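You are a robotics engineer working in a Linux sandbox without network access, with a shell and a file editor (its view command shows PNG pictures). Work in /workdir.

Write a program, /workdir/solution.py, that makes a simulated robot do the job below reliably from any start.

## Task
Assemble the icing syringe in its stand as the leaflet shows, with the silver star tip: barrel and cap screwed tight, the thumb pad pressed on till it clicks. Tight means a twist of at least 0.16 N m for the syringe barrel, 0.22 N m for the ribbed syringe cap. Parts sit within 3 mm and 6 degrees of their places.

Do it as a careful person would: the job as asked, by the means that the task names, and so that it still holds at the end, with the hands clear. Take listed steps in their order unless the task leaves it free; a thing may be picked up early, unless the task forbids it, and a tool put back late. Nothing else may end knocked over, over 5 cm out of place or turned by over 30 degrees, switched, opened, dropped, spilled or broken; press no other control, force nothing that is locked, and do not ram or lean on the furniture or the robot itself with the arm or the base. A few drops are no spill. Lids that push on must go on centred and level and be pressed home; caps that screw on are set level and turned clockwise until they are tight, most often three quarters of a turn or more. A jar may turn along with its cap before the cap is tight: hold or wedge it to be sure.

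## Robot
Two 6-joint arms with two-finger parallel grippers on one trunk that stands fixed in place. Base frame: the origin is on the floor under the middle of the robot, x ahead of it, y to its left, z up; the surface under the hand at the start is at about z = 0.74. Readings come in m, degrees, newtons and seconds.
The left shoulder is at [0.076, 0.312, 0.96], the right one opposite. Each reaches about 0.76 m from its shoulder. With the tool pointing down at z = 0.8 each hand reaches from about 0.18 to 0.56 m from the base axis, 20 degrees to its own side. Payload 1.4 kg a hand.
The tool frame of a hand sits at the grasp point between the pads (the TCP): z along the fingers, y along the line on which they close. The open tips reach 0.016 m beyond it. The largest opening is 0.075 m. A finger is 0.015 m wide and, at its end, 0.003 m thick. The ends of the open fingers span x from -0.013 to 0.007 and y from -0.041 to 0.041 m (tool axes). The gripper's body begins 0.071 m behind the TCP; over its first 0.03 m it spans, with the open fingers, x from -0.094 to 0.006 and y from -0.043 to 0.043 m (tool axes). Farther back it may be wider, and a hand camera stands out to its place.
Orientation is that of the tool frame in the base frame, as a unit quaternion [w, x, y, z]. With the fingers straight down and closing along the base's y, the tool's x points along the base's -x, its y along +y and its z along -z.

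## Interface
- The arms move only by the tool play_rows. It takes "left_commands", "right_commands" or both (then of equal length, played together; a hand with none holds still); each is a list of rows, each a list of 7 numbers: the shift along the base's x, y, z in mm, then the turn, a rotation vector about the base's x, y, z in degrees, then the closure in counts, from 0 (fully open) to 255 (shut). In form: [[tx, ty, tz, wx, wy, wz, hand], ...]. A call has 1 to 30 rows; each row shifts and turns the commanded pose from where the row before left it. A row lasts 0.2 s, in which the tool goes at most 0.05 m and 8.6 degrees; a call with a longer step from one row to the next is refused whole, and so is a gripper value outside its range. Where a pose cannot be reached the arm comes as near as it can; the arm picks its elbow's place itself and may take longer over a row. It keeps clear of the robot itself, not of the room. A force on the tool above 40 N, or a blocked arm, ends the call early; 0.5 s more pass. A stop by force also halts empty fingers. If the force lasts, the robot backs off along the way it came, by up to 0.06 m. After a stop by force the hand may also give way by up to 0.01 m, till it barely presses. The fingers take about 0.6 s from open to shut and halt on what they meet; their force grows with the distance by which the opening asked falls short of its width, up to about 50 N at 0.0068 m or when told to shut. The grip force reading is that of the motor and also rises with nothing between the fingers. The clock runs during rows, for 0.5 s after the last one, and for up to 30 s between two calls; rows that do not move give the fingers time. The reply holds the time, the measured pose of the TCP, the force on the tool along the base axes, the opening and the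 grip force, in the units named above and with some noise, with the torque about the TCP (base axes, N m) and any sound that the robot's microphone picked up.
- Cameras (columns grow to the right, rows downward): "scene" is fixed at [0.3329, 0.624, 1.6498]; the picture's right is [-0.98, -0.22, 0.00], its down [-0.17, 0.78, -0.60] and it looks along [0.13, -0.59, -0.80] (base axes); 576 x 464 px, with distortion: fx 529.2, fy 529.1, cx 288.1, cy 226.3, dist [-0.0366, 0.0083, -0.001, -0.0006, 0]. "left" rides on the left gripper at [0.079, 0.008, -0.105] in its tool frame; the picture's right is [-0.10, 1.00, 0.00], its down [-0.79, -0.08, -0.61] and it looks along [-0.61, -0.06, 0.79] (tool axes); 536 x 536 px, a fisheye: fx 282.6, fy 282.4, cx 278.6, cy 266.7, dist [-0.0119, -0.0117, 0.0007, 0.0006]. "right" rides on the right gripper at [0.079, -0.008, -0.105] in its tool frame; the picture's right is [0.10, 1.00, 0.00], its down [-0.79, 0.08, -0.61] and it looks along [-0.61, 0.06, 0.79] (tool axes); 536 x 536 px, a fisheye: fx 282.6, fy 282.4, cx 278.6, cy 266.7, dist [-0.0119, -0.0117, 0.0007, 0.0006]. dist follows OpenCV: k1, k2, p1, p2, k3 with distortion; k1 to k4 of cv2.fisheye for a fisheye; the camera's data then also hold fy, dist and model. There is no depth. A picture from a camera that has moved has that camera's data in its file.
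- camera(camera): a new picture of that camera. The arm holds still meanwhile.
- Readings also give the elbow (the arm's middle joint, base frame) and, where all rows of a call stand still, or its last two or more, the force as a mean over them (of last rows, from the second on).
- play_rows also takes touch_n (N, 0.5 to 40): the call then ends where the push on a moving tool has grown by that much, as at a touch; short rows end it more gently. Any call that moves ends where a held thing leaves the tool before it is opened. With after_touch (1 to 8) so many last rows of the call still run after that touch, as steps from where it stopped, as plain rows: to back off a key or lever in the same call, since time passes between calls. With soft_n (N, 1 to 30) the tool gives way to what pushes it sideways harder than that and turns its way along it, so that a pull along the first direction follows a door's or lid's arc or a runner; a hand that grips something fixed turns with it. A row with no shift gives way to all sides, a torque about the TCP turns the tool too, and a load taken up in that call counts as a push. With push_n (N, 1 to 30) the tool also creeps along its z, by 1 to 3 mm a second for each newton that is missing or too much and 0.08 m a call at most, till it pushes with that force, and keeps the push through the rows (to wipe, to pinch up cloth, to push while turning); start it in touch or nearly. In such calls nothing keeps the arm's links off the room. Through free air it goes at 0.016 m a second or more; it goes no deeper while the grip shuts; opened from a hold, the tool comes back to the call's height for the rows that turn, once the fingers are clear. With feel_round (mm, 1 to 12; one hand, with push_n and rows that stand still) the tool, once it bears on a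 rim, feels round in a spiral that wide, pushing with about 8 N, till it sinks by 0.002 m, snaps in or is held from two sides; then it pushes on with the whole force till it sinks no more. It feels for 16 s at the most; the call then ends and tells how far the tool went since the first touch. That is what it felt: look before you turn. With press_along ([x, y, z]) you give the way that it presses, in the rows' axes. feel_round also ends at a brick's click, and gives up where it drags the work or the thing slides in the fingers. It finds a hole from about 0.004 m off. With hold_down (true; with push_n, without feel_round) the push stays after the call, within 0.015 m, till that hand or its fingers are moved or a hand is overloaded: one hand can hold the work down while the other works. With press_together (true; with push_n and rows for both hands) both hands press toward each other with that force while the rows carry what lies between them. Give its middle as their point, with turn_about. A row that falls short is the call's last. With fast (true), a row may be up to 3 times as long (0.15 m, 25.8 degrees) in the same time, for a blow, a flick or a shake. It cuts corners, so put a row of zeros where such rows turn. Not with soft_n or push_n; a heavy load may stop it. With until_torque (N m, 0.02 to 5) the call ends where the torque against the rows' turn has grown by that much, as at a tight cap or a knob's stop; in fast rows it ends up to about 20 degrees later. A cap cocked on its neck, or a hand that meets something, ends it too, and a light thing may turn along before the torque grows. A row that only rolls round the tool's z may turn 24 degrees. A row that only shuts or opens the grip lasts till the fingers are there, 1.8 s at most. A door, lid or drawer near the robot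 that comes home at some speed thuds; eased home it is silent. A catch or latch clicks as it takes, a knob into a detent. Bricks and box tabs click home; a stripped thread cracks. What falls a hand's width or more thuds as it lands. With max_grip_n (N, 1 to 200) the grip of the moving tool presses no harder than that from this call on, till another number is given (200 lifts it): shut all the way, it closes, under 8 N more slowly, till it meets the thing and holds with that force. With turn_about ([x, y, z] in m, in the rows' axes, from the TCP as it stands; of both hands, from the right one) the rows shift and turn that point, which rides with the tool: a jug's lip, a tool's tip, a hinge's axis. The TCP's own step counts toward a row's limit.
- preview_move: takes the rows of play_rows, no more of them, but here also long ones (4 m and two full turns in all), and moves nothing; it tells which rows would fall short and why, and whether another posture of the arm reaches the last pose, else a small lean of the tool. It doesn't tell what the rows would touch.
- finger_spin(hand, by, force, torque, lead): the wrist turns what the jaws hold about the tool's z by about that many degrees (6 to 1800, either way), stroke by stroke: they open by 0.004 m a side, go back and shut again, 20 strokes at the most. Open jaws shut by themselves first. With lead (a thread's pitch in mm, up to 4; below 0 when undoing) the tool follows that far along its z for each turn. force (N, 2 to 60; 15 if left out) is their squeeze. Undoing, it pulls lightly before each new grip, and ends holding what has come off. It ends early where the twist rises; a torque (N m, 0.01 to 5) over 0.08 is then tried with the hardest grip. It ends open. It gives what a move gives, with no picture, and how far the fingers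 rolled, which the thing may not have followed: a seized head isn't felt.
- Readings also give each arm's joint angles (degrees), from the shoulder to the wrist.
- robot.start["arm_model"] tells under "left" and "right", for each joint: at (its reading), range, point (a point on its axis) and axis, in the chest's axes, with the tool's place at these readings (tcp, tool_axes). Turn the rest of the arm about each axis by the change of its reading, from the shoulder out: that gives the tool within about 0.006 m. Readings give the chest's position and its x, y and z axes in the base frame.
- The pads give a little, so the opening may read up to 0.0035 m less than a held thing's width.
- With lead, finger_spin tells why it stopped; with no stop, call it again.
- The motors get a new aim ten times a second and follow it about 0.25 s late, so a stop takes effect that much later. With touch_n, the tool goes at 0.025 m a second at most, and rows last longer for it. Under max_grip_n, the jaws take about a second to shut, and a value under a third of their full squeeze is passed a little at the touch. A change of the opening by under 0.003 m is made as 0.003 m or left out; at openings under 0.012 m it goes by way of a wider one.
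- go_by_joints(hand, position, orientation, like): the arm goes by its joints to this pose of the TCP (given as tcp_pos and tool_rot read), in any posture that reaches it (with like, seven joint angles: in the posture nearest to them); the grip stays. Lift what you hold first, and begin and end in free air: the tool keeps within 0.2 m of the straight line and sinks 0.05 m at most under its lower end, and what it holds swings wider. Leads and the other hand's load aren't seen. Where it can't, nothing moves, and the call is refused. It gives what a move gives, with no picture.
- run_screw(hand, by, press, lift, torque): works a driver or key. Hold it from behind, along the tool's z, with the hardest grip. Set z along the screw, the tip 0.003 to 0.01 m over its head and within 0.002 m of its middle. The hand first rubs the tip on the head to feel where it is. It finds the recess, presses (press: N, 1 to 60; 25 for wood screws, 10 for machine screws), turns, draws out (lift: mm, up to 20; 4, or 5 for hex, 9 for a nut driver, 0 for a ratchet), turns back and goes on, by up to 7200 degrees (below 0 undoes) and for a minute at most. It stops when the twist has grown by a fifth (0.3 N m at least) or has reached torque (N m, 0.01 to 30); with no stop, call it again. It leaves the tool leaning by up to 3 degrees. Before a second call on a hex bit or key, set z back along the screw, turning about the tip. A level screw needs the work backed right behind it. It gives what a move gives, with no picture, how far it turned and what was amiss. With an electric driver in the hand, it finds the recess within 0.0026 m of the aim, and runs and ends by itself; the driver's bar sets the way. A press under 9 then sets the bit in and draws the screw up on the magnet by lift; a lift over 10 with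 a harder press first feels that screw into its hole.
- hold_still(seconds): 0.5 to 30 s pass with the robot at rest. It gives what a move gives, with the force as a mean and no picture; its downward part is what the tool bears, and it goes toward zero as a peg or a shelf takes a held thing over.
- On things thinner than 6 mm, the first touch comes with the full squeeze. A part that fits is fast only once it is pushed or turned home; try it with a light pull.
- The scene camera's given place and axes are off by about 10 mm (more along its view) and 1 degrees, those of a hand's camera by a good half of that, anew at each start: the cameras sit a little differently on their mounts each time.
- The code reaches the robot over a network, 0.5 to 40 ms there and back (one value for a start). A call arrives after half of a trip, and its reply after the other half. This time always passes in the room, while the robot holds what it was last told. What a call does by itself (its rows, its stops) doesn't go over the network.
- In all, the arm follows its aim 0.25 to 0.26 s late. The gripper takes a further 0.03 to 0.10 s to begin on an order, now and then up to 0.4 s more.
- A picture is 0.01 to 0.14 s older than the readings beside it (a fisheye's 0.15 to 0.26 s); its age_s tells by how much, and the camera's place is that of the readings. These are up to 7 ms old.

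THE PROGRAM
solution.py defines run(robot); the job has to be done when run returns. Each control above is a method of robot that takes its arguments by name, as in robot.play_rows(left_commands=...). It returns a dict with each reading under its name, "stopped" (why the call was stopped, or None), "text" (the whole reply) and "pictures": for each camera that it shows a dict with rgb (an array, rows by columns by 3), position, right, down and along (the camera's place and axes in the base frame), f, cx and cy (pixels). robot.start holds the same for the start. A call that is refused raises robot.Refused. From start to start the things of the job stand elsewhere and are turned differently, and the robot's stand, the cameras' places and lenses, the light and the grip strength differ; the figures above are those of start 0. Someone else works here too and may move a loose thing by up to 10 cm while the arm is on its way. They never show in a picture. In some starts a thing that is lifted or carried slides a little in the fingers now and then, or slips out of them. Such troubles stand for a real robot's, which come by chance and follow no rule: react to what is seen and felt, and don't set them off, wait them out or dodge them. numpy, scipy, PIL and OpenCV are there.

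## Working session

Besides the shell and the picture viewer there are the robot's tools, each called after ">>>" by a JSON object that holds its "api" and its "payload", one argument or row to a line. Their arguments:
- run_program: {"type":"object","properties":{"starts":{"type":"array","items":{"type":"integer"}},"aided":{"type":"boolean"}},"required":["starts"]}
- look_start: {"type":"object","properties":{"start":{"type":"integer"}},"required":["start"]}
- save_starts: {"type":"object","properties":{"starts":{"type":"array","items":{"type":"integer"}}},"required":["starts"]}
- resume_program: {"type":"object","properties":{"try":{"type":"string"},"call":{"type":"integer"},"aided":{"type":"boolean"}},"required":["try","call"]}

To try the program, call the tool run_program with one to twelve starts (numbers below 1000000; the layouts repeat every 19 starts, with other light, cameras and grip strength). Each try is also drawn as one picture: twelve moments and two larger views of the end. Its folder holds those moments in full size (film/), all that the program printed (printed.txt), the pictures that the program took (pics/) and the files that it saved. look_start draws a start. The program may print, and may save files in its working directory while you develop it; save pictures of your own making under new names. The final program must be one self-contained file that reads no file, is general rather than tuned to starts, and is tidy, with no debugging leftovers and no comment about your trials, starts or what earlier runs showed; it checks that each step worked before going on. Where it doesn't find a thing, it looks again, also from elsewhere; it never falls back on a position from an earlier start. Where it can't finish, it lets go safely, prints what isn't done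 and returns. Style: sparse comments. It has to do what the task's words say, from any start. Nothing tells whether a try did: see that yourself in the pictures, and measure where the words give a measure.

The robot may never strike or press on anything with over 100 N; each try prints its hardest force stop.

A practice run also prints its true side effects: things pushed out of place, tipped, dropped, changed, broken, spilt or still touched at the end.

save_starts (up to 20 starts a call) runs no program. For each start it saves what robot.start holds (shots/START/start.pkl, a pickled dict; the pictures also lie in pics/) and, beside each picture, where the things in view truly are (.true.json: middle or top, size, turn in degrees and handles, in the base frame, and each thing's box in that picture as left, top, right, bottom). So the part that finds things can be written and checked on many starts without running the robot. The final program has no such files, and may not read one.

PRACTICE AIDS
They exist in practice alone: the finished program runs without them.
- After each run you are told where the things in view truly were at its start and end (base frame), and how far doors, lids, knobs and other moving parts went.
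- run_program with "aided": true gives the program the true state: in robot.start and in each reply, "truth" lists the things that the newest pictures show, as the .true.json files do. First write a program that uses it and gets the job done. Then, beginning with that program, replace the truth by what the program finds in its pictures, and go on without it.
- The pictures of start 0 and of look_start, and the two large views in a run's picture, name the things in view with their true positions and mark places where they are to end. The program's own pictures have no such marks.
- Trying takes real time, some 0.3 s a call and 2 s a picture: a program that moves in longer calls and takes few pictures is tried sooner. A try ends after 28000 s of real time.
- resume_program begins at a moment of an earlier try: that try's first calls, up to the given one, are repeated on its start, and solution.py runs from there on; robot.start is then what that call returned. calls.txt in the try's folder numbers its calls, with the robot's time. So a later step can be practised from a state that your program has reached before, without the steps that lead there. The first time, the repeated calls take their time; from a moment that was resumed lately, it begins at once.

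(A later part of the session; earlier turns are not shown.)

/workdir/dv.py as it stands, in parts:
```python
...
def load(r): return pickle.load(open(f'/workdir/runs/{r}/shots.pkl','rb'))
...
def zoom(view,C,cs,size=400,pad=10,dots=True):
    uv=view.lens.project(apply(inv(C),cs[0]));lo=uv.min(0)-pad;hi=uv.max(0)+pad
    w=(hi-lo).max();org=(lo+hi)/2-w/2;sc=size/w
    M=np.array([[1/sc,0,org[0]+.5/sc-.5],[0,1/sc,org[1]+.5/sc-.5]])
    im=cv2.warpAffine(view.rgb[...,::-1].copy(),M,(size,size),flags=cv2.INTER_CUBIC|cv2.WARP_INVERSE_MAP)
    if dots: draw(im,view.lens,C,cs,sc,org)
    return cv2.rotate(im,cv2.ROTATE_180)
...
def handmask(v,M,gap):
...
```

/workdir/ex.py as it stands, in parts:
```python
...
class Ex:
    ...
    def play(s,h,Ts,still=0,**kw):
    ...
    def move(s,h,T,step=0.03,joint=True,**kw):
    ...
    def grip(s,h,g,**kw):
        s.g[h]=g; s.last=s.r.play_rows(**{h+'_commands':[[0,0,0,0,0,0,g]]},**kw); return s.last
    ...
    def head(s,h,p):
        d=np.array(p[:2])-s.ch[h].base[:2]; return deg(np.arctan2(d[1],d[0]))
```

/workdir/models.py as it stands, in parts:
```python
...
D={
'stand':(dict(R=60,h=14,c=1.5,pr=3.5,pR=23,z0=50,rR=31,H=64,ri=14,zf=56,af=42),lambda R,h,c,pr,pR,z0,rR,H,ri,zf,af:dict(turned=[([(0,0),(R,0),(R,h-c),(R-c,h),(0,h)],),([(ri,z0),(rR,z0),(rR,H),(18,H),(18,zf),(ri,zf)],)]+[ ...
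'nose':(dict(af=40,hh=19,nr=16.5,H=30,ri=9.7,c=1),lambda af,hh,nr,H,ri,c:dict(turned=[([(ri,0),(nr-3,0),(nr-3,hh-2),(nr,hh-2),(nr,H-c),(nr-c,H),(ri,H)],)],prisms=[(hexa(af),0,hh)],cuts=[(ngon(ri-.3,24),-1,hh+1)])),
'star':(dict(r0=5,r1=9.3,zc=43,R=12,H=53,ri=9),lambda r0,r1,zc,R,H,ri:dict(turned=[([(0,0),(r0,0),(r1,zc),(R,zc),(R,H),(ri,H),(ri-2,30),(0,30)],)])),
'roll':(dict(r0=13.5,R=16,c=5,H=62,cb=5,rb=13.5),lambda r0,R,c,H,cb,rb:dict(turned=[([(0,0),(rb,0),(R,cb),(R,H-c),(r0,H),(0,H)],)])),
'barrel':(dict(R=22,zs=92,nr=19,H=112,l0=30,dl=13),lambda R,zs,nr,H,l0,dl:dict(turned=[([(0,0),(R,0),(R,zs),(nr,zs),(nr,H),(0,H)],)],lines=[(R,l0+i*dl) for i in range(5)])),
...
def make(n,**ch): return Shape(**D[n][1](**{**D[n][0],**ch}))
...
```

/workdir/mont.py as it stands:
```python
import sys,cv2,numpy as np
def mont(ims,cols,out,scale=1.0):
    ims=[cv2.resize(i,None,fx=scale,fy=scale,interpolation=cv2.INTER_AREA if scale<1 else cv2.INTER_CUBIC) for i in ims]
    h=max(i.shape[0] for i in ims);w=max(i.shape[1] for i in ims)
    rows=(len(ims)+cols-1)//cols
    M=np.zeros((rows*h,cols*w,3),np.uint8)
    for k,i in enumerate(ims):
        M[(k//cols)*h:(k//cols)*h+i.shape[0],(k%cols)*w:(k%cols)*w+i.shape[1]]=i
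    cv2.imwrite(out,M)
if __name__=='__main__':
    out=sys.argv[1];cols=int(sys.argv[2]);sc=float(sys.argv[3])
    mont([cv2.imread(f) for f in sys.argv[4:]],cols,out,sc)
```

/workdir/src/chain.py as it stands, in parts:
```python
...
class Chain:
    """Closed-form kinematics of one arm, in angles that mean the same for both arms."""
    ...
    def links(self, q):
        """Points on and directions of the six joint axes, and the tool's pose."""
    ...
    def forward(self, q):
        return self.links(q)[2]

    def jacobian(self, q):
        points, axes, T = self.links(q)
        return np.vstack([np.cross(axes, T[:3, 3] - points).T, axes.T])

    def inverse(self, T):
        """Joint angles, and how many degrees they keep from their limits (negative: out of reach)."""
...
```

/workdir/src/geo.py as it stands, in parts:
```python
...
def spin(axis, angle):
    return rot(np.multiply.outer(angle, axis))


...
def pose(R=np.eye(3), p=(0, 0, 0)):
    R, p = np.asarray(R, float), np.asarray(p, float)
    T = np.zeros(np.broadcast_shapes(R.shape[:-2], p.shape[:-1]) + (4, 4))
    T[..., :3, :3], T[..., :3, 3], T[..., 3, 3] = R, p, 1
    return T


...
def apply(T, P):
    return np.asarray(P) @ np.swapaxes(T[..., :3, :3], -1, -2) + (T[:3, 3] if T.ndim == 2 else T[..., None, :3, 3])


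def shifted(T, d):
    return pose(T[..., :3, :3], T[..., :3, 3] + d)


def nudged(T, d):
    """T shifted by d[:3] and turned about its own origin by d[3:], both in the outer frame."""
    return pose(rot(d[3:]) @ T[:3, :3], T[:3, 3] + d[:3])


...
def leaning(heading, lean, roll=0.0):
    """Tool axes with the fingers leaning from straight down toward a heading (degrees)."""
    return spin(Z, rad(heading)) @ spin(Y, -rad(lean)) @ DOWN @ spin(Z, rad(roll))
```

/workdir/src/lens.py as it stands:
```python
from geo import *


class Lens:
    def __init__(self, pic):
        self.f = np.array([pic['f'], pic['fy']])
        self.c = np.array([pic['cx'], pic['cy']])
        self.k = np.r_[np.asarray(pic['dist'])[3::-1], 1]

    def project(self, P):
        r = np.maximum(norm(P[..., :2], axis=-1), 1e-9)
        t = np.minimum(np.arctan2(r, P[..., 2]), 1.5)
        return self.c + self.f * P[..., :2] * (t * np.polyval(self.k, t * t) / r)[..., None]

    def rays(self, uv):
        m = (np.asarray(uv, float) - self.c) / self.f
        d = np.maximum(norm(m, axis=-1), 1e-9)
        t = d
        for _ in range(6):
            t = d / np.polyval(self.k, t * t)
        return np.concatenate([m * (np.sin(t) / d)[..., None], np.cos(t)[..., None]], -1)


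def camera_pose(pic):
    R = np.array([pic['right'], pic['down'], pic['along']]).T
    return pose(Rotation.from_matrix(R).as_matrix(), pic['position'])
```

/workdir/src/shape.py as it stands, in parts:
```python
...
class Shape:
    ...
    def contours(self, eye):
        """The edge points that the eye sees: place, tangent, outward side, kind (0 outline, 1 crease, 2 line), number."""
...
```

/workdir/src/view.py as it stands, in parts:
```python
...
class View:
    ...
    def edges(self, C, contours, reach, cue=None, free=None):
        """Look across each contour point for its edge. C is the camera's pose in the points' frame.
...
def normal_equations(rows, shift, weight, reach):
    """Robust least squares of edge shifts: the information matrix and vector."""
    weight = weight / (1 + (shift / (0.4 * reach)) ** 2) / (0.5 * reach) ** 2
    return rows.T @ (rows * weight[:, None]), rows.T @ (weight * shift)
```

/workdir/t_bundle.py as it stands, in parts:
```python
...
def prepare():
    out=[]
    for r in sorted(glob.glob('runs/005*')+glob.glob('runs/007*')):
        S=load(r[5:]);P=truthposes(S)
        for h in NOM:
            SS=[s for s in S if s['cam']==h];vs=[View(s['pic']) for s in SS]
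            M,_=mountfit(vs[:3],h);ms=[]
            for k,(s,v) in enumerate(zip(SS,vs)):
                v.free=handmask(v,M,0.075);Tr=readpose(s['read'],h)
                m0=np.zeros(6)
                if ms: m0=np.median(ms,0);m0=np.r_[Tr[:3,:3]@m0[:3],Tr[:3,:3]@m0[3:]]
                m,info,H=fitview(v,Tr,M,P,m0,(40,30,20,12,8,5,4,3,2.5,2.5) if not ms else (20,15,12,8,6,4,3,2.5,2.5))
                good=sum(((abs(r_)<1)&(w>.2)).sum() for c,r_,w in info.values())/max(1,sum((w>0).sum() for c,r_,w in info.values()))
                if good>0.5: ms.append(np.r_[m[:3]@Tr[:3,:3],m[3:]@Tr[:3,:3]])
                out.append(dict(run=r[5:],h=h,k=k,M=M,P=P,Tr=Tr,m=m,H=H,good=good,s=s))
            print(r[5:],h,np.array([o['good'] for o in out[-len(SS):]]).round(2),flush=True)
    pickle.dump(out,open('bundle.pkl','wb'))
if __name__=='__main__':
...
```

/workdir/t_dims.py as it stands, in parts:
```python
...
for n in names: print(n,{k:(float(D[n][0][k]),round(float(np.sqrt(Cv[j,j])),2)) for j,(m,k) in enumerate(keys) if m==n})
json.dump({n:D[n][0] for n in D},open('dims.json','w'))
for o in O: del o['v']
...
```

View /workdir/v/a.png

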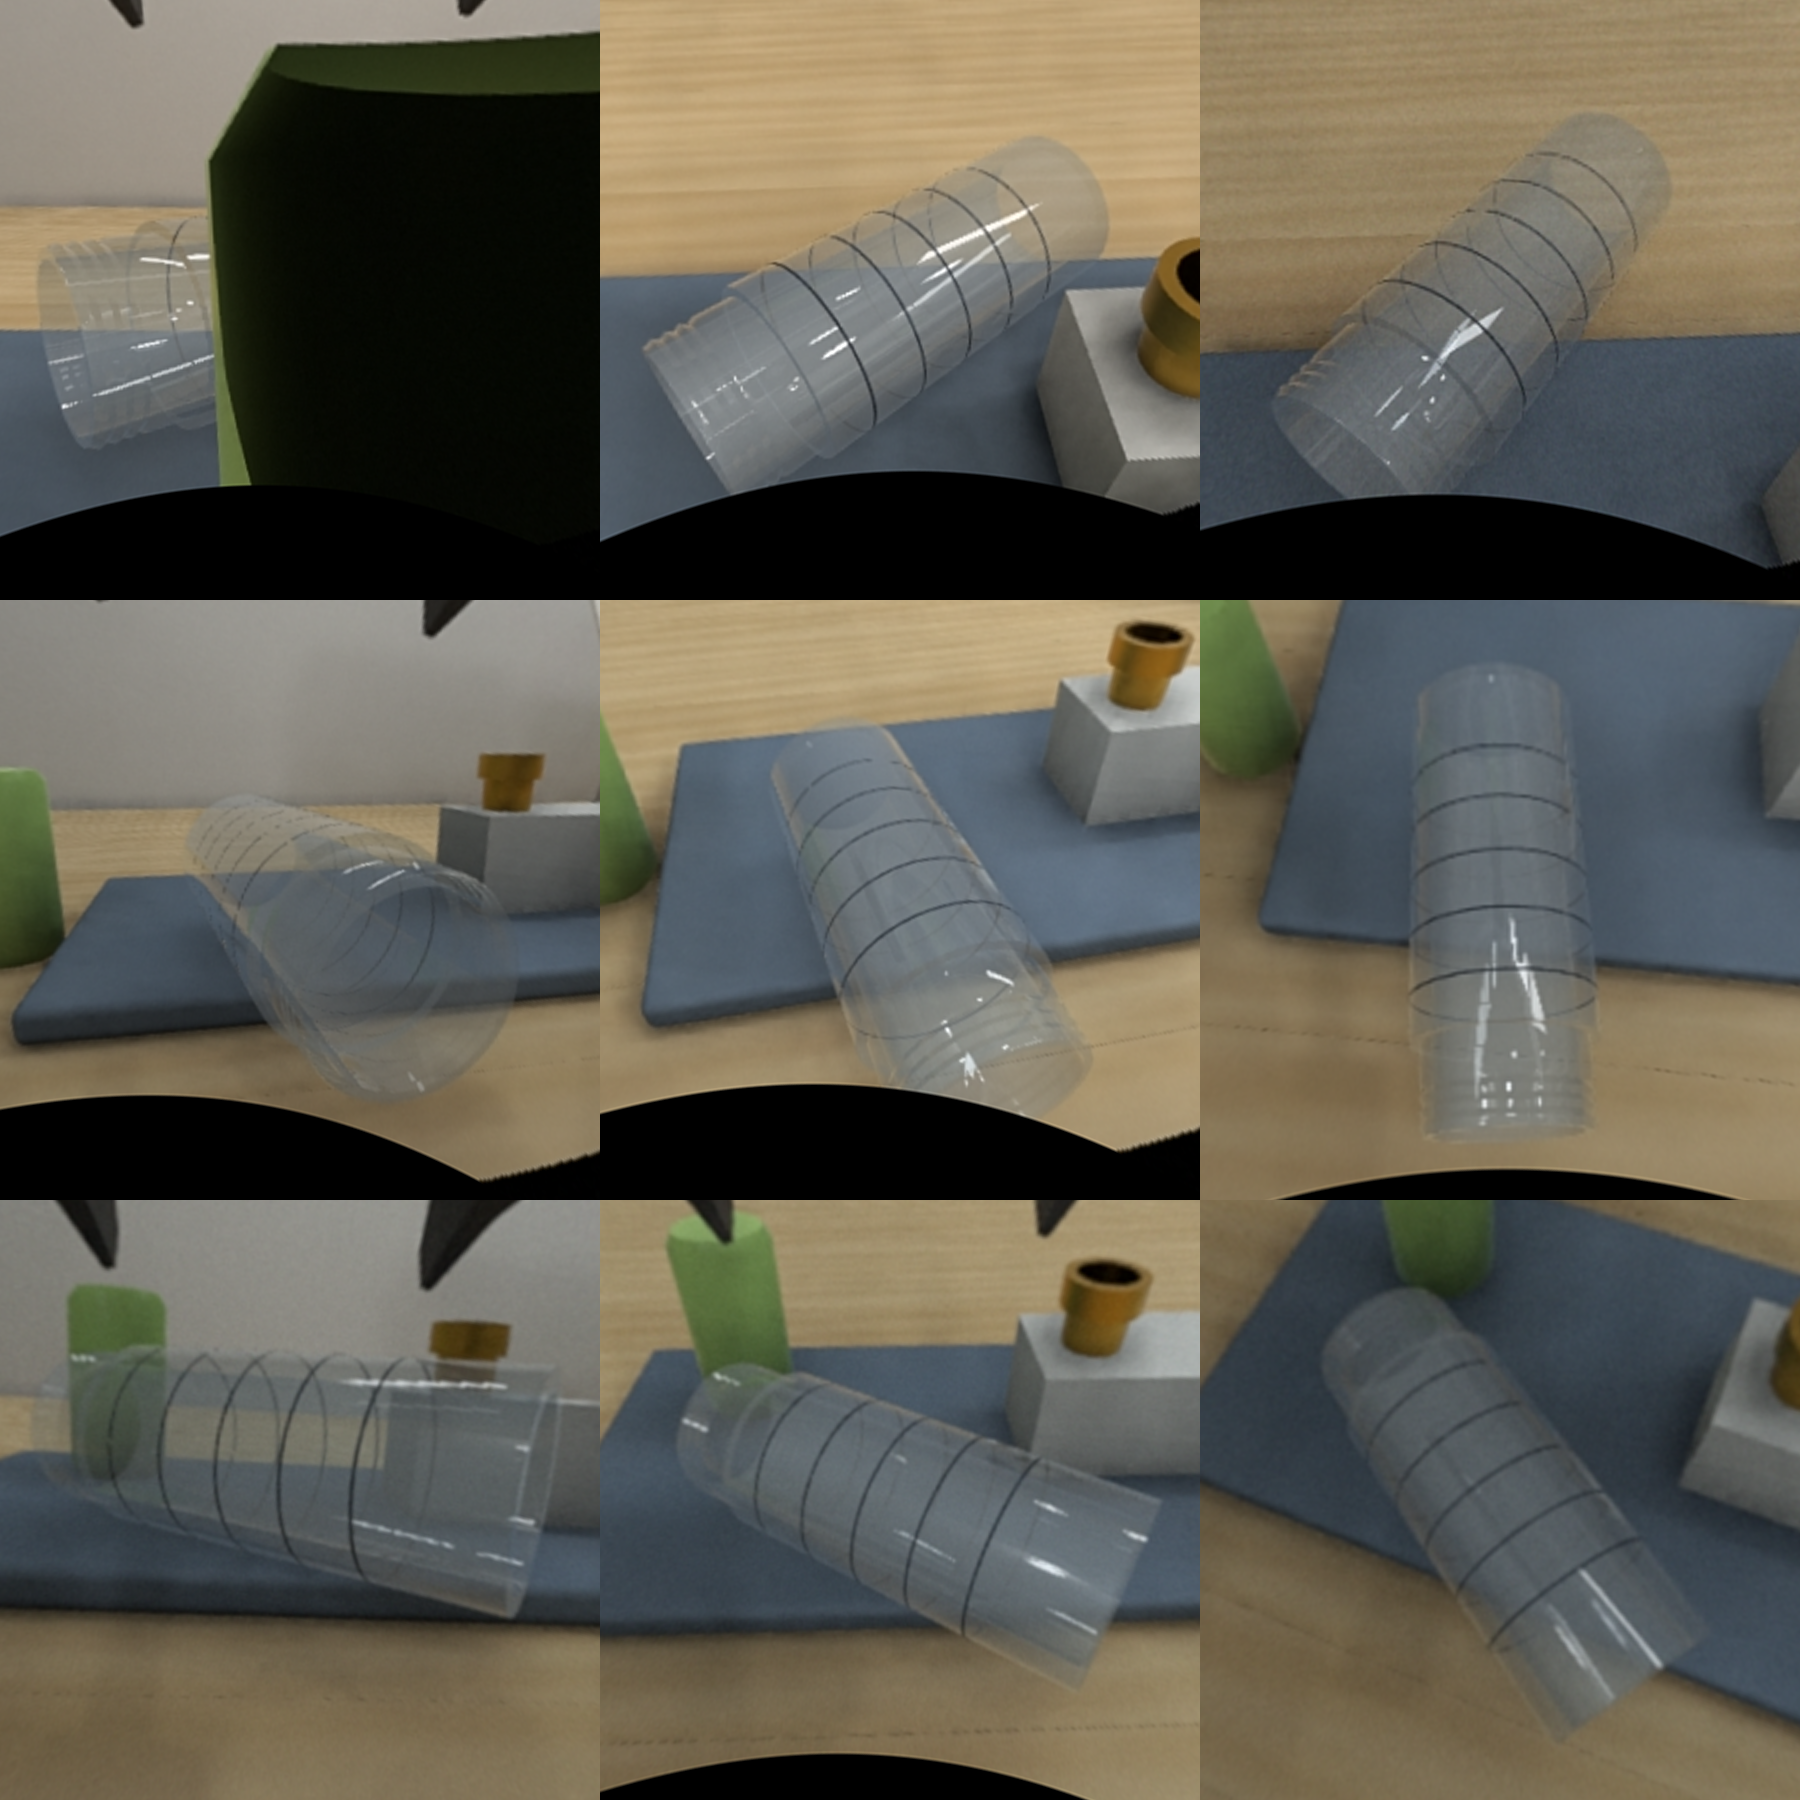

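```bash
cd /workdir; cat > t6.py <<'EOF'
from t_bundle import *
import itertools
O=pickle.load(open('bundle.pkl','rb'))
st=pickle.load(open('shots/0/start.pkl','rb'));ch={h:Chain(st['arm_model'][h],h) for h in NOM}
np.set_printoptions(precision=2,suppress=True)
def local(R): return np.kron(np.eye(2),R.T)
G=[list(g) for k,g in itertools.groupby([o for o in O if o['good']>0.7],lambda o:(o['run'],o['h']))]
def grav(c,q):
    pts,ax,T=c.links(q);com=[(pts[1]+pts[2])/2,(pts[2]+pts[3])/2,pts[4],pts[4]+T[:3,2]*0.05];ms=[1.2,1.,.4,.8];own=[1,2,4,5]
    return np.array([sum(np.cross(p-pts[j],-Z*9.8*m)@ax[j] for p,m,k in zip(com,ms,own) if k>=j) for j in range(6)])
for name in('E','J','EJ','EJG','EJGB'):
    res=[];X_=[]
    for g in G:
        A=[];b=[]
        for o in g:
            c=ch[o['h']];q=c.inverse(o['Tr'])[0];J=c.jacobian(q);L=local(o['Tr'][:3,:3])
            f=np.array(o['s']['read'][o['h']+'_force']+o['s']['read'][o['h']+'_wrist_torque'])
            cols=[]
            if 'E' in name: cols.append(L.T*[.004,.004,.004,.05,.05,.05])
            if 'J' in name: cols.append(J*(.01 if 'E' in name else .05))
            if 'G' in name: cols.append((J*grav(c,q)*.002)[:,1:4])
            if 'B' in name: cols.append(J*np.tanh(J.T@f/[.2,.4,.3,.2,.07,.03])*.003)
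            cols.append(np.eye(6)[:,:3]*.002)
            A.append(np.hstack(cols));b.append(o['m'])
        A=np.array(A);b=np.array(b);W=1/np.array([.001]*3+[.004]*3);r=[]
        for k in range(len(b)):
            m=np.arange(len(b))!=k;A_=(A[m]*W[:,None]).reshape(-1,A.shape[2]);b_=(b[m]*W).ravel()
            x=np.linalg.solve(A_.T@A_+np.eye(A.shape[2]),A_.T@b_);r.append(b[k]-A[k]@x)
        res+=r;X_.append(x)
    res=np.array(res);print(name,len(res),'LOO rms mm',np.sqrt((res[:,:3]**2).mean(0))*1000,'deg',deg(np.sqrt((res[:,3:]**2).mean(0))))
    print('   mean',np.mean(X_,0),'\n   sd',np.std(X_,0))
EOF
python3 t6.py
cat > t7.py <<'EOF'
from t_bundle import *
from scipy.spatial import cKDTree
O=[o for o in pickle.load(open('bundle.pkl','rb')) if o['s']['tag']=='barrel' and o['good']>0.7]
n='barrel';D[n][0].update(l0=27,dl=13,zs=92)
keys=['zs','nr','l0','dl'];Ts={}
for o in O:
    o['v']=v=View(o['s']['pic']);v.free=handmask(v,o['M'],0.075);o['C']=nudged(o['Tr'],o['m'])@o['M']
sh=make(n)
for r in set(o['run'] for o in O):
    L=[o for o in O if o['run']==r];c=tr(L[0]['s'],n)['centre'];best=[]
    for yaw in range(0,360,2):
        T=pose(spin(Z,rad(yaw))@spin(Y,np.pi/2),c)@pose(p=[0,0,-.056]);s=0
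        for o in L:
            C=inv(T)@o['C'];cs=sh.contours(C[:3,3]);Q,a,rr,w=o['v'].edges(C,cs,3);s+=w.mean()
        best.append((s,yaw,T))
    s,yaw,Ts[r]=max(best,key=lambda b:b[0]);print(r,yaw,s)
for reach in(6,6,5,4,4,3,3,2,2,2,2):
    sh=make(n);pert={k:make(n,**{k:D[n][0][k]+.3}) for k in keys};runs=list(Ts);N=4+6*len(runs);H=np.zeros((N,N));g=np.zeros(N)
    for o in O:
        T=Ts[o['run']];C=inv(T)@o['C'];cs=sh.contours(C[:3,3]);Q,a,r,w=o['v'].edges(C,cs,reach);rows=np.zeros((len(Q),N));i=4+6*runs.index(o['run'])
        rows[:,i:i+6]=np.c_[a,np.cross(Q,a)]
        for j,k in enumerate(keys):
            c2=pert[k].contours(C[:3,3]);d,ii=cKDTree(np.c_[c2[0],c2[4]]).query(np.c_[Q,cs[4]]);rows[:,j]=(d<.002)*np.sum((c2[0][ii]-Q)*a,1)/.3
        h_,g_=normal_equations(rows,r,w,reach);H+=h_;g+=g_
    x=np.linalg.solve(H+np.diag(np.r_[[2.]*4,[.001,.001,.001,.01,.01,.01]*len(runs)]**-2),g)
    for j,k in enumerate(keys): D[n][0][k]=round(float(D[n][0][k]+x[j]),2)
    for j,r in enumerate(runs): Ts[r]=Ts[r]@nudged(np.eye(4),x[4+6*j:10+6*j])
print(D[n][0],{r:apply(T,[0,0,.056]) for r,T in Ts.items()})
json.dump({n:D[n][0] for n in D},open('dims.json','w'))
mont([zoom(o['v'],inv(Ts[o['run']])@o['C'],sh.contours((inv(Ts[o['run']])@o['C'])[:3,3]),600) for o in O][:6],3,'v/a.png')
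EOF
python3 t7.py
```

```text
E 116 LOO rms mm [1.4 2.4 1.4] deg [0.81 0.82 0.46]
   mean [ 0.28  0.3  -0.85 -0.02  0.02  0.3  -0.36 -0.35 -0.94] 
   sd [1.43 0.47 0.32 0.28 0.74 0.8  2.43 0.83 0.96]
J 116 LOO rms mm [1.77 2.18 1.39] deg [0.51 0.46 0.34]
   mean [ 0.   -0.15  0.21 -0.04 -0.04 -0.28 -0.6  -0.07  0.02] 
   sd [0.11 0.27 0.32 0.81 0.28 0.79 2.94 0.76 0.48]
EJ 116 LOO rms mm [1.89 2.3  1.26] deg [0.57 0.49 0.36]
   mean [ 0.27  0.18 -0.83  0.07  0.03  0.24 -0.2   0.04  0.3  -0.45  0.21 -0.07 -0.52  0.09 -0.49] 
   sd [0.51 0.43 0.34 0.19 0.27 0.75 0.79 0.8  0.57 2.3  1.29 0.18 3.12 0.65 1.08]
EJG 116 LOO rms mm [1.89 2.36 1.4 ] deg [0.57 0.49 0.36]
   mean [ 0.24  0.2  -0.77  0.05  0.02  0.24 -0.21 -0.07  0.13 -0.54  0.13 -0.07  0.01  0.27  0.75 -0.52  0.1  -0.46] 
   sd [0.5  0.46 0.38 0.2  0.28 0.75 0.79 1.14 0.53 2.24 1.29 0.18 0.39 0.44 0.75 3.03 0.63 1.  ]
EJGB 116 LOO rms mm [1.85 2.47 1.41] deg [0.57 0.5  0.37]
   mean [ 0.34  0.11 -0.56  0.06  0.06  0.24 -0.23 -0.32  0.11 -0.5   0.18 -0.06  0.07  0.26  0.38  0.14 -0.04 -0.23 -0.69  0.13  0.46 -0.63  0.24 -0.39] 
   sd [0.52 0.42 0.45 0.18 0.32 0.76 0.8  1.12 0.45 2.11 1.24 0.18 0.27 0.44 0.54 0.8  0.68 0.61 0.78 0.56 0.56 2.75 0.64 0.88]
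007_start2 188 1.3625267
007_start0 126 0.53662527
007_start8 56 0.97756904
{'R': 22, 'zs': 92.27, 'nr': 19.37, 'H': 112, 'l0': 25.36, 'dl': 14.06} {'007_start2': array([0.4572, 0.2812, 0.7718]), '007_start0': array([0.5554, 0.3411, 0.7723]), '007_start8': array([0.4702, 0.2981, 0.7719])}
```

View /workdir/v/a.png

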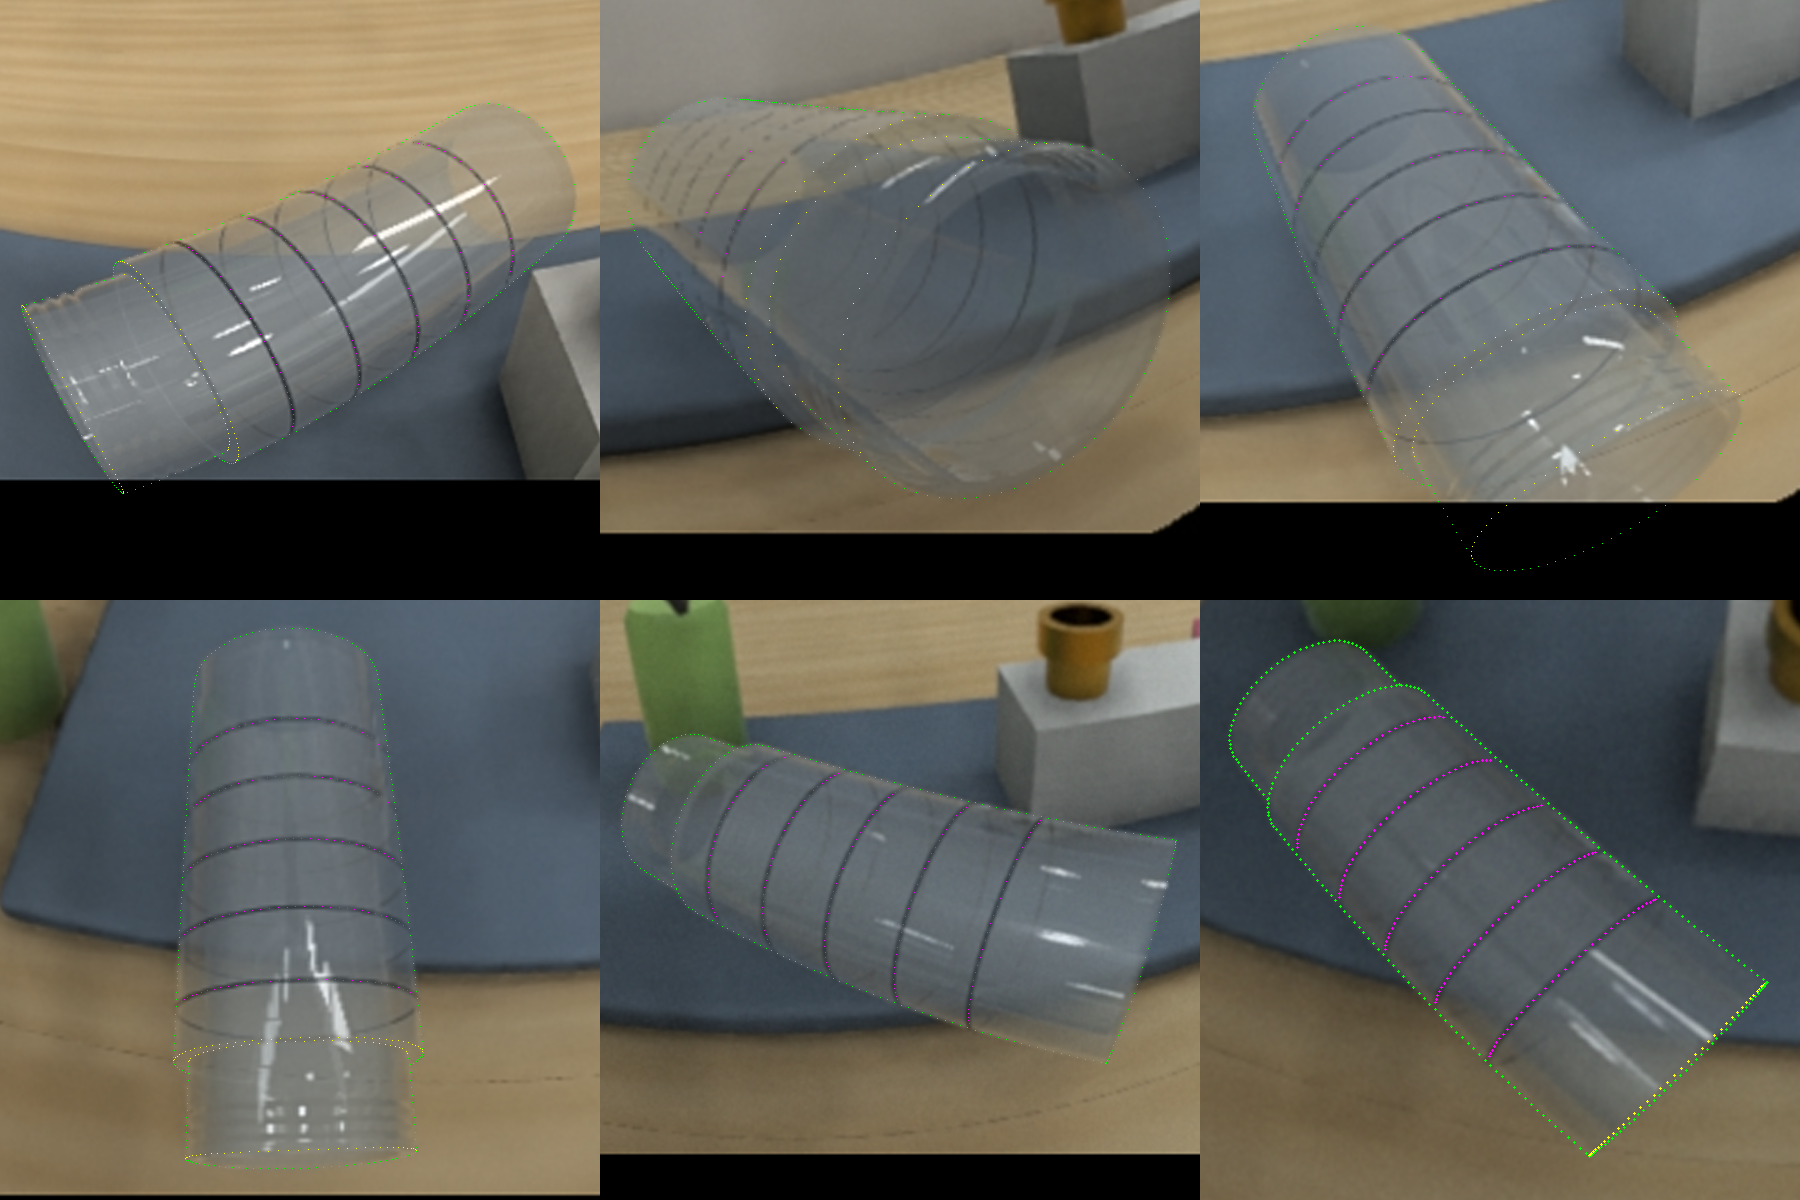

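```bash
cd /workdir; cat > t6.py <<'EOF'
from t_bundle import *
import itertools
from scipy.optimize import minimize
O=pickle.load(open('bundle.pkl','rb'))
st=pickle.load(open('shots/0/start.pkl','rb'));ch={h:Chain(st['arm_model'][h],h) for h in NOM}
np.set_printoptions(precision=2,suppress=True)
G=[list(g) for k,g in itertools.groupby([o for o in O if o['good']>0.7],lambda o:(o['run'],o['h']))]
data=[]
for g in G:
    A=[];b=[];Cs=[];Js=[];qs=[]
    for o in g:
        c=ch[o['h']];q=c.inverse(o['Tr'])[0];J=c.jacobian(q);R=o['Tr'][:3,:3];Jr=J.copy();Jr[:3]=0
        A.append(np.hstack([np.kron(np.eye(2),R),J,Jr[:,3:],np.eye(6)]));b.append(o['m']);Cs.append(4*np.linalg.inv(o['H']+np.eye(6)));Js.append(J);qs.append(q)
    data.append((np.array(A),np.array(b),Cs,Js,np.array(qs)))
from scipy.linalg import block_diag
u=np.r_[[.001]*3,[rad(1)]*12,[.001]*3,[rad(1)]*3]
def K(p,A,Cs,Js,qs):
    s=np.exp(p);F=(A*s[:21]*u).reshape(-1,21);JJ=np.vstack(Js)*rad(s[21:27])
    k=np.exp(-0.5*((qs[:,None]-qs)**2).sum(-1)/s[27]**2)
    return F@F.T+JJ@JJ.T*np.kron(k,np.ones((6,6)))+block_diag(*[C+J@np.diag(rad(s[28:34])**2)@J.T+np.diag([.0003**2]*3+[0]*3) for C,J in zip(Cs,Js)])
def nll(p):
    t=0
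    for A,b,Cs,Js,qs in data:
        L=np.linalg.cholesky(K(p,A,Cs,Js,qs));y=np.linalg.solve(L,b.ravel());t+=.5*y@y+np.log(np.diag(L)).sum()
    return t+.02*np.sum((p+1)**2)
p=minimize(nll,np.r_[np.zeros(21),[-1.5]*6,0,[-2]*6],method='L-BFGS-B',options=dict(maxiter=40)).x;s=np.exp(p)
print('tool',s[:6],'\njoint',s[6:12],'\nwrist about tcp',s[12:15],'\nworld',s[15:21],'\nsmooth',s[21:27],s[27],'\nwhite',s[28:])
r=[]
for A,b,Cs,Js,qs in data:
    Ki=np.linalg.inv(K(p,A,Cs,Js,qs));al=Ki@b.ravel()
    r+=[np.linalg.solve(Ki[6*i:6*i+6,6*i:6*i+6],al[6*i:6*i+6]) for i in range(len(b))]
r=np.array(r);print(np.sqrt((r**2).mean(0))*np.r_[[1000]*3,[57.3]*3],np.median(abs(r),0)*np.r_[[1000]*3,[57.3]*3])
EOF
OMP_NUM_THREADS=1 python3 t6.py
```

```text
tool [0.22 0.11 1.14 0.22 0.06 0.17] 
joint [0.42 0.02 0.02 2.26 1.01 2.53] 
wrist about tcp [0.04 0.11 0.17] 
world [9.21 2.42 1.35 0.47 0.35 0.06] 
smooth [0.03 0.03 0.03 0.5  0.5  0.34] 0.8075101048651449 
white [0.13 0.03 0.02 0.02 0.01 0.02]
[1.53 2.07 0.94 0.41 0.44 0.32] [0.72 1.33 0.5  0.19 0.19 0.16]
```

```bash
cd /workdir
cat > solution.py <<'EOF'
import sys
sys.path.insert(0,'/workdir')
from ex import *
def run(robot):
    e=Ex(robot);h='left';c=e.ch[h];out=[];rng=np.random.default_rng(int(e.pose(h)[0,3]*1e4))
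    p=[0.42,0.1,0.92];lean=25
    T=pose(leaning(e.head(h,p),lean),p);e.move(h,T,still=3);q0=c.inverse(T)[0]
    LAG=rad([.35,1.25,1.0,1.0,.7,.7]);SAG=rad([0,0,.25,0,0,0]);KICK=rad([.2,.5,.35,.8,.6,.6])
    for i in range(240):
        q=c.inverse(e.pose(h))[0];s=np.where(rng.random(6)<0.5-(q-q0)/rad(8),1,-1)*(rng.random(6)<.6)
        d=rng.random(6)*rad([.5,.8,.8,1.2,1.2,1.2]);mode=i%3
        cmd=q-SAG+s*(LAG+d)
        rows=[[cmd,cmd],[cmd+s*KICK,cmd],[cmd+s*KICK,q-SAG+s*d]][mode]
        r=e.play(h,c.forward(np.array(rows)));q1=c.inverse(e.pose(h))[0];qj=e.q(h)
        r=e.play(h,c.forward(np.array([q1-SAG])))
        out.append((mode,s,deg(d),deg(q1-q),deg(c.inverse(e.pose(h))[0]-q1),deg(qj-q1)))
    pickle.dump(out,open('o.pkl','wb'))
    # stiffness
    out=[];e.grip(h,255)
    for p,lean,roll in (([0.33,0.2,0.765],0,0),([0.38,0.05,0.765],45,0),([0.34,0.05,0.765],20,50)):
        T=pose(leaning(e.head(h,p),lean,roll),p);e.move(h,shifted(T,[0,0,.1]));e.move(h,T,still=2)
        for d in ([0,0,-15],[0,0,-25],[0,0,-35],[0,8,-35],[0,-8,-35],[8,0,-35],[-8,0,-35],[0,0,-45],[0,0,-25],[0,0,0]):
            r=e.move(h,shifted(T,np.array(d)/1000),step=.004,still=3)
            out.append((d,c.inverse(e.aim[h])[0],c.inverse(e.pose(h))[0],r[h+'_force'],r[h+'_wrist_torque'],e.pose(h)))
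        e.move(h,shifted(T,[0,0,.1]))
    pickle.dump(out,open('k.pkl','wb'))
EOF
cat > t3.py <<'EOF'
from dv import *
import sys,glob
O=sum([pickle.load(open(f,'rb')) for f in glob.glob('runs/010*/o.pkl')],[])
ims=[]
for mode in range(3):
    for j in range(6):
        im=np.full((300,300,3),255,np.uint8);f=lambda x,y:(int(20+x*200),int(250-y*150))
        cv2.line(im,f(0,0),f(1.3,1.3),(200,)*3);cv2.line(im,f(0,0),f(1.3,0),(200,)*3)
        for k in(.5,1): cv2.line(im,f(k,-.2),f(k,1.5),(230,)*3)
        for o in O:
            if o[0]==mode and o[1][j]: cv2.circle(im,f(o[2][j],o[3][j]*o[1][j]),2,(255,0,0) if o[1][j]>0 else (0,0,255),-1)
        ims.append(im)
mont(ims,6,'v/a.png')
print('still joints sd',[np.std([o[3][j] for o in O if o[1][j]==0]).round(3) for j in range(6)])
print('recentre',[np.mean([o[4][j]*o[1][j] for o in O if o[1][j]]).round(3) for j in range(6)],np.std([o[4] for o in O],0))
print('joint reading - IK',np.mean([o[5] for o in O],0),np.std([o[5] for o in O],0))
st=pickle.load(open('shots/0/start.pkl','rb'));c=Chain(st['arm_model']['left'],'left')
K=pickle.load(open(glob.glob('runs/010*/k.pkl')[0],'rb'));np.set_printoptions(precision=2)
for o in K: print(o[0],o[5][:3,3]*1000,o[3],o[4],'e',deg(o[2]-o[1]),'tau',c.jacobian(o[2]).T@np.r_[o[3],o[4]])
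EOF
```

```text
(no output)
```

>>> {"api": "run_program", "payload": {
  "starts": [0,4]
}}

```text
start 0: the program ran to its end; ended at 483 s after 521 calls; force stops 4, the hardest at 46 N; side effects: none; picture: runs/010_start0/film.png
truly, at the start (base frame, m): syringe stand middle [0.522, 0.05, 0.782], turned -90.0 degrees; six-sided syringe nose middle [0.465, 0.177, 0.765], turned 93.0 degrees; collared star tip middle [0.477, 0.259, 0.776], turned -77.0 degrees; chilled buttercream roll middle [0.458, 0.329, 0.781], turned 102.0 degrees; syringe plunger middle [0.573, -0.052, 0.792], turned 80.0 degrees; winged finger grip middle [0.579, -0.148, 0.754], turned -88.0 degrees; syringe barrel middle [0.555, 0.341, 0.772], turned 132.0 degrees; ribbed syringe cap middle [0.494, -0.171, 0.758], turned -167.0 degrees; thumb pad middle [0.632, -0.308, 0.75], turned 34.0 degrees; collared plain tip middle [0.522, 0.287, 0.781], turned -90.0 degrees
truly, at the end (base frame, m): syringe stand middle [0.522, 0.05, 0.782], turned -90.0 degrees; six-sided syringe nose middle [0.465, 0.177, 0.765], turned 93.0 degrees; collared star tip middle [0.477, 0.259, 0.776], turned -77.0 degrees; chilled buttercream roll middle [0.458, 0.329, 0.781], turned 102.0 degrees; syringe plunger middle [0.573, -0.052, 0.792], turned 80.0 degrees; winged finger grip middle [0.579, -0.148, 0.754], turned -88.0 degrees; syringe barrel middle [0.555, 0.341, 0.772], turned 132.0 degrees; ribbed syringe cap middle [0.494, -0.171, 0.758], turned -167.0 degrees; thumb pad middle [0.632, -0.308, 0.75], turned 34.0 degrees; syringe parts board middle [0.522, 0.05, 0.763], turned -90.0 degrees; collared plain tip middle [0.522, 0.287, 0.781], turned -90.0 degrees

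start 4: the program ran to its end; ended at 482 s after 521 calls; force stops 0; side effects: none; picture: runs/010_start4/film.png
truly, at the start (base frame, m): syringe stand middle [0.522, -0.1, 0.782], turned -90.0 degrees; six-sided syringe nose middle [0.465, 0.011, 0.765], turned -111.0 degrees; collared star tip middle [0.574, 0.129, 0.776], turned -22.0 degrees; chilled buttercream roll middle [0.481, 0.187, 0.781], turned -4.0 degrees; syringe plunger middle [0.553, -0.195, 0.792], turned 52.0 degrees; winged finger grip middle [0.522, -0.303, 0.754], turned -30.0 degrees; syringe barrel middle [0.687, 0.352, 0.762], turned -157.0 degrees; ribbed syringe cap middle [0.586, -0.471, 0.758], turned -93.0 degrees; thumb pad middle [0.435, -0.429, 0.75], turned 12.0 degrees; syringe parts board middle [0.522, -0.1, 0.763], turned -90.0 degrees; collared plain tip middle [0.522, 0.137, 0.781], turned -90.0 degrees
truly, at the end (base frame, m): syringe stand middle [0.522, -0.1, 0.782], turned -90.0 degrees; six-sided syringe nose middle [0.465, 0.011, 0.765], turned -111.0 degrees; collared star tip middle [0.574, 0.129, 0.776], turned -22.0 degrees; chilled buttercream roll middle [0.481, 0.187, 0.781], turned -4.0 degrees; syringe plunger middle [0.553, -0.195, 0.792], turned 52.0 degrees; winged finger grip middle [0.522, -0.303, 0.754], turned -30.0 degrees; syringe barrel middle [0.687, 0.352, 0.762], turned -157.0 degrees; ribbed syringe cap middle [0.586, -0.471, 0.758], turned -93.0 degrees; thumb pad middle [0.435, -0.429, 0.75], turned 12.0 degrees; collared plain tip middle [0.522, 0.137, 0.781], turned -90.0 degrees; syringe parts board middle [0.522, -0.1, 0.763], turned -90.0 degrees
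```

```bash
cd /workdir; python3 t3.py
```

```text
still joints sd [np.float64(0.071), np.float64(0.065), np.float64(0.101), np.float64(0.112), np.float64(0.09), np.float64(0.066)]
recentre [np.float64(-0.066), np.float64(-0.042), np.float64(-0.031), np.float64(-0.007), np.float64(-0.059), np.float64(-0.03)] [0.0733 0.0602 0.0905 0.0971 0.0853 0.0704]
joint reading - IK [ 0.0015 -0.0005 -0.0001  0.0001 -0.0031 -0.0015] [0.037  0.0538 0.0783 0.0782 0.0616 0.0569]
[0, 0, -15] [335.6 194.5 756.5] [0.5, -0.1, 1.4] [-0.02, 0.01, -0.05] e [-0.45 -0.93 -0.78  0.48 -0.36 -0.2 ] tau [-0.02 -0.49 -0.4  -0.06 -0.01 -0.05]
[0, 0, -25] [335.9 194.6 755.8] [-1.7, -0.7, 10.2] [0.02, 0.01, -0.04] e [-0.42 -2.5  -1.05  2.32 -0.36 -0.23] tau [-0.41 -2.52 -0.76  0.74 -0.2   0.02]
[0, 0, -35] [335.9 194.5 755.6] [-3.0, 0.7, 20.6] [0.0, -0.06, -0.06] e [-0.43 -4.23 -1.19  4.19 -0.36 -0.22] tau [-0.18 -5.1  -1.48  1.48 -0.07 -0.04]
[0, 8, -35] [336.  195.2 755.3] [-2.4, -1.2, 19.7] [0.02, 0.02, -0.01] e [-1.01 -3.79 -1.94  4.55 -1.42  1.07] tau [-0.59 -5.02 -1.79  1.24 -0.39  0.1 ]
[0, -8, -35] [335.3 192.5 755.8] [-3.1, 2.4, 20.9] [-0.03, -0.01, -0.08] e [ 0.35 -4.22 -1.06  4.59  0.02 -0.76] tau [ 0.25 -5.01 -1.16  1.74  0.15 -0.13]
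[8, 0, -35] [336.7 194.7 755.7] [-4.5, 0.6, 19.8] [0.03, -0.04, -0.01] e [-0.57 -4.06 -0.97  5.27 -0.63  0.86] tau [-0.32 -4.59 -0.7   1.93 -0.17  0.04]
[-8, 0, -35] [335.  193.3 755.6] [1.2, 0.6, 22.0] [0.0, 0.08, -0.01] e [-0.01 -3.47 -2.84  4.81 -0.53  0.06] tau [ 0.28 -6.16 -3.24  0.68  0.09 -0.04]
[0, 0, -45] [335.9 194.  755.7] [-3.1, 1.4, 28.0] [-0.03, -0.02, -0.03] e [-0.3  -5.62 -1.92  6.85 -0.57  0.46] tau [ 0.03 -7.05 -2.25  1.94 -0.04 -0.03]
[0, 0, -25] [336.1 194.4 755.9] [0.8, 0.0, 13.1] [0.01, -0.04, 0.02] e [-0.21 -2.06 -1.75  3.13 -0.57  0.5 ] tau [ 0.1  -3.8  -2.07  0.32  0.04  0.01]
[0, 0, 0] [331.  196.3 757.7] [3.2, -0.2, -3.0] [-0.02, -0.02, 0.05] e [-0.19  1.71 -0.62 -0.86 -0.63  0.47] tau [ 0.33  0.16 -0.95 -0.9   0.15  0.01]
[0, 0, -15] [383.2  44.6 757.2] [-0.5, -1.0, 2.8] [0.04, 0.04, 0.01] e [-0.09 -0.89 -0.75  0.84 -0.4   0.64] tau [-0.44 -1.09 -0.74 -0.38 -0.17  0.05]
[0, 0, -25] [382.4  46.  745.7] [-0.7, -0.5, 1.6] [0.03, 0.05, 0.03] e [-0.   -0.8  -0.57  0.85 -0.41  0.6 ] tau [-0.31 -0.51 -0.22 -0.12 -0.12  0.06]
[0, 0, -35] [382.8  45.8 744.7] [-9.3, 6.2, 15.4] [0.0, 0.01, 0.01] e [-0.03 -2.77  0.08  1.55 -0.31  0.62] tau [-0.35 -3.61  1.13  0.02 -0.16  0.05]
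[0, 8, -35] [382.9  46.8 744.1] [-6.0, 2.1, 11.5] [-0.01, 0.04, 0.08] e [-0.71 -2.02 -0.31  0.31 -0.4   1.24] tau [-0.76 -3.16 -0.1  -0.47 -0.34  0.18]
[0, -8, -35] [381.5  44.3 743.9] [-12.5, 11.0, 17.1] [-0.04, -0.04, -0.08] e [ 0.61 -2.8   2.03 -1.22 -0.65 -0.29] tau [ 0.26 -3.14  3.05  0.71  0.07 -0.09]
[8, 0, -35] [383.3  46.2 743.9] [-14.9, 10.8, 19.9] [-0.06, -0.1, 0.07] e [-0.59 -2.91  2.28 -1.32 -0.28  1.06] tau [-0.22 -3.92  3.08  0.6  -0.11  0.08]
[-8, 0, -35] [381.2  44.7 744.3] [-4.1, 5.1, 10.1] [-0.02, 0.06, -0.07] e [ 0.51 -1.88 -0.43  0.03 -0.77 -0.29] tau [ 0.52 -2.53  0.39 -0.2   0.15 -0.07]
[0, 0, -45] [382.7  46.  743.4] [-18.7, 14.6, 30.5] [-0.02, 0.02, 0.0] e [-0.15 -4.58  1.43  0.8  -0.03  0.46] tau [-0.04 -6.77  3.01  0.15 -0.05  0.03]
[0, 0, -25] [382.7  46.1 744.2] [-4.0, 3.2, 5.8] [-0.07, -0.06, 0.03] e [-0.13  0.06  0.87 -3.28 -0.04  0.45] tau [ 0.05 -1.25  0.74  0.06  0.01  0.03]
[0, 0, 0] [377.8  50.3 756.1] [0.3, 0.3, -2.1] [-0.04, -0.05, 0.0] e [-0.09  1.75  0.   -1.19 -0.08  0.31] tau [ 0.17  0.73  0.43  0.21  0.07 -0.02]
[0, 0, -15] [343.6  42.8 757.5] [0.8, -0.2, 1.3] [0.0, 0.08, -0.01] e [ 0.09 -0.61 -1.47  1.27 -0.85  0.74] tau [ 0.14 -0.56 -0.53 -0.18  0.05 -0.04]
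[0, 0, -25] [343.3  43.3 752.9] [-2.7, 1.2, 8.5] [-0.01, 0.1, -0.01] e [-0.05 -1.67 -1.37  2.24 -0.49  0.65] tau [-0.36 -2.44 -0.62  0.23  0.04  0.03]
[0, 0, -35] [344.1  43.8 752.5] [-6.3, 3.7, 16.8] [0.01, 0.08, 0.02] e [-0.17 -3.35 -1.53  4.1   0.12  0.66] tau [-0.54 -4.55 -0.58  0.78  0.27  0.1 ]
[0, 8, -35] [344.2  44.5 752.2] [-7.1, 0.9, 20.0] [0.04, 0.01, 0.1] e [-1.01 -2.92 -2.09  3.46  0.44  1.51] tau [-1.46 -6.04 -1.96  0.15  0.04  0.14]
[0, -8, -35] [343.2  42.5 752.3] [-7.2, 7.5, 17.5] [-0.04, 0.01, -0.07] e [-0.25 -3.71 -0.4   3.71  1.52 -0.  ] tau [ 0.2  -4.18  0.66  1.49  0.7   0.03]
[8, 0, -35] [344.3  43.5 752.2] [-11.2, 3.6, 22.1] [-0.03, -0.05, 0.07] e [-1.57 -3.64 -0.68  4.08  1.44  1.59] tau [-1.78 -5.92 -0.45  1.17  0.02  0.27]
[-8, 0, -35] [343.   43.1 752.2] [-5.1, 1.5, 18.1] [0.02, 0.05, -0.04] e [-0.23 -2.7  -2.11  3.38  1.75 -0.26] tau [-0.93 -5.53 -1.93  0.07  0.28 -0.06]
[0, 0, -45] [343.4  43.3 751.8] [-12.1, 6.8, 27.4] [-0.02, -0.02, 0.03] e [-1.15 -5.15 -0.84  4.71  2.09  0.76] tau [-1.15 -7.16 -0.3   1.48  0.54  0.18]
[0, 0, -25] [343.6  43.6 752.4] [-5.2, 1.3, 11.7] [-0.01, -0.08, 0.03] e [-1.04 -1.55 -0.69  0.94  1.9   0.52] tau [-0.93 -3.35 -0.69  0.31  0.09  0.08]
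[0, 0, 0] [337.3  51.9 753.6] [0.3, -0.9, -2.8] [-0.02, -0.05, 0.05] e [-0.35  2.11 -0.16 -0.74  0.6   0.31] tau [-0.13  0.75  0.16 -0.12 -0.14  0.06]
```

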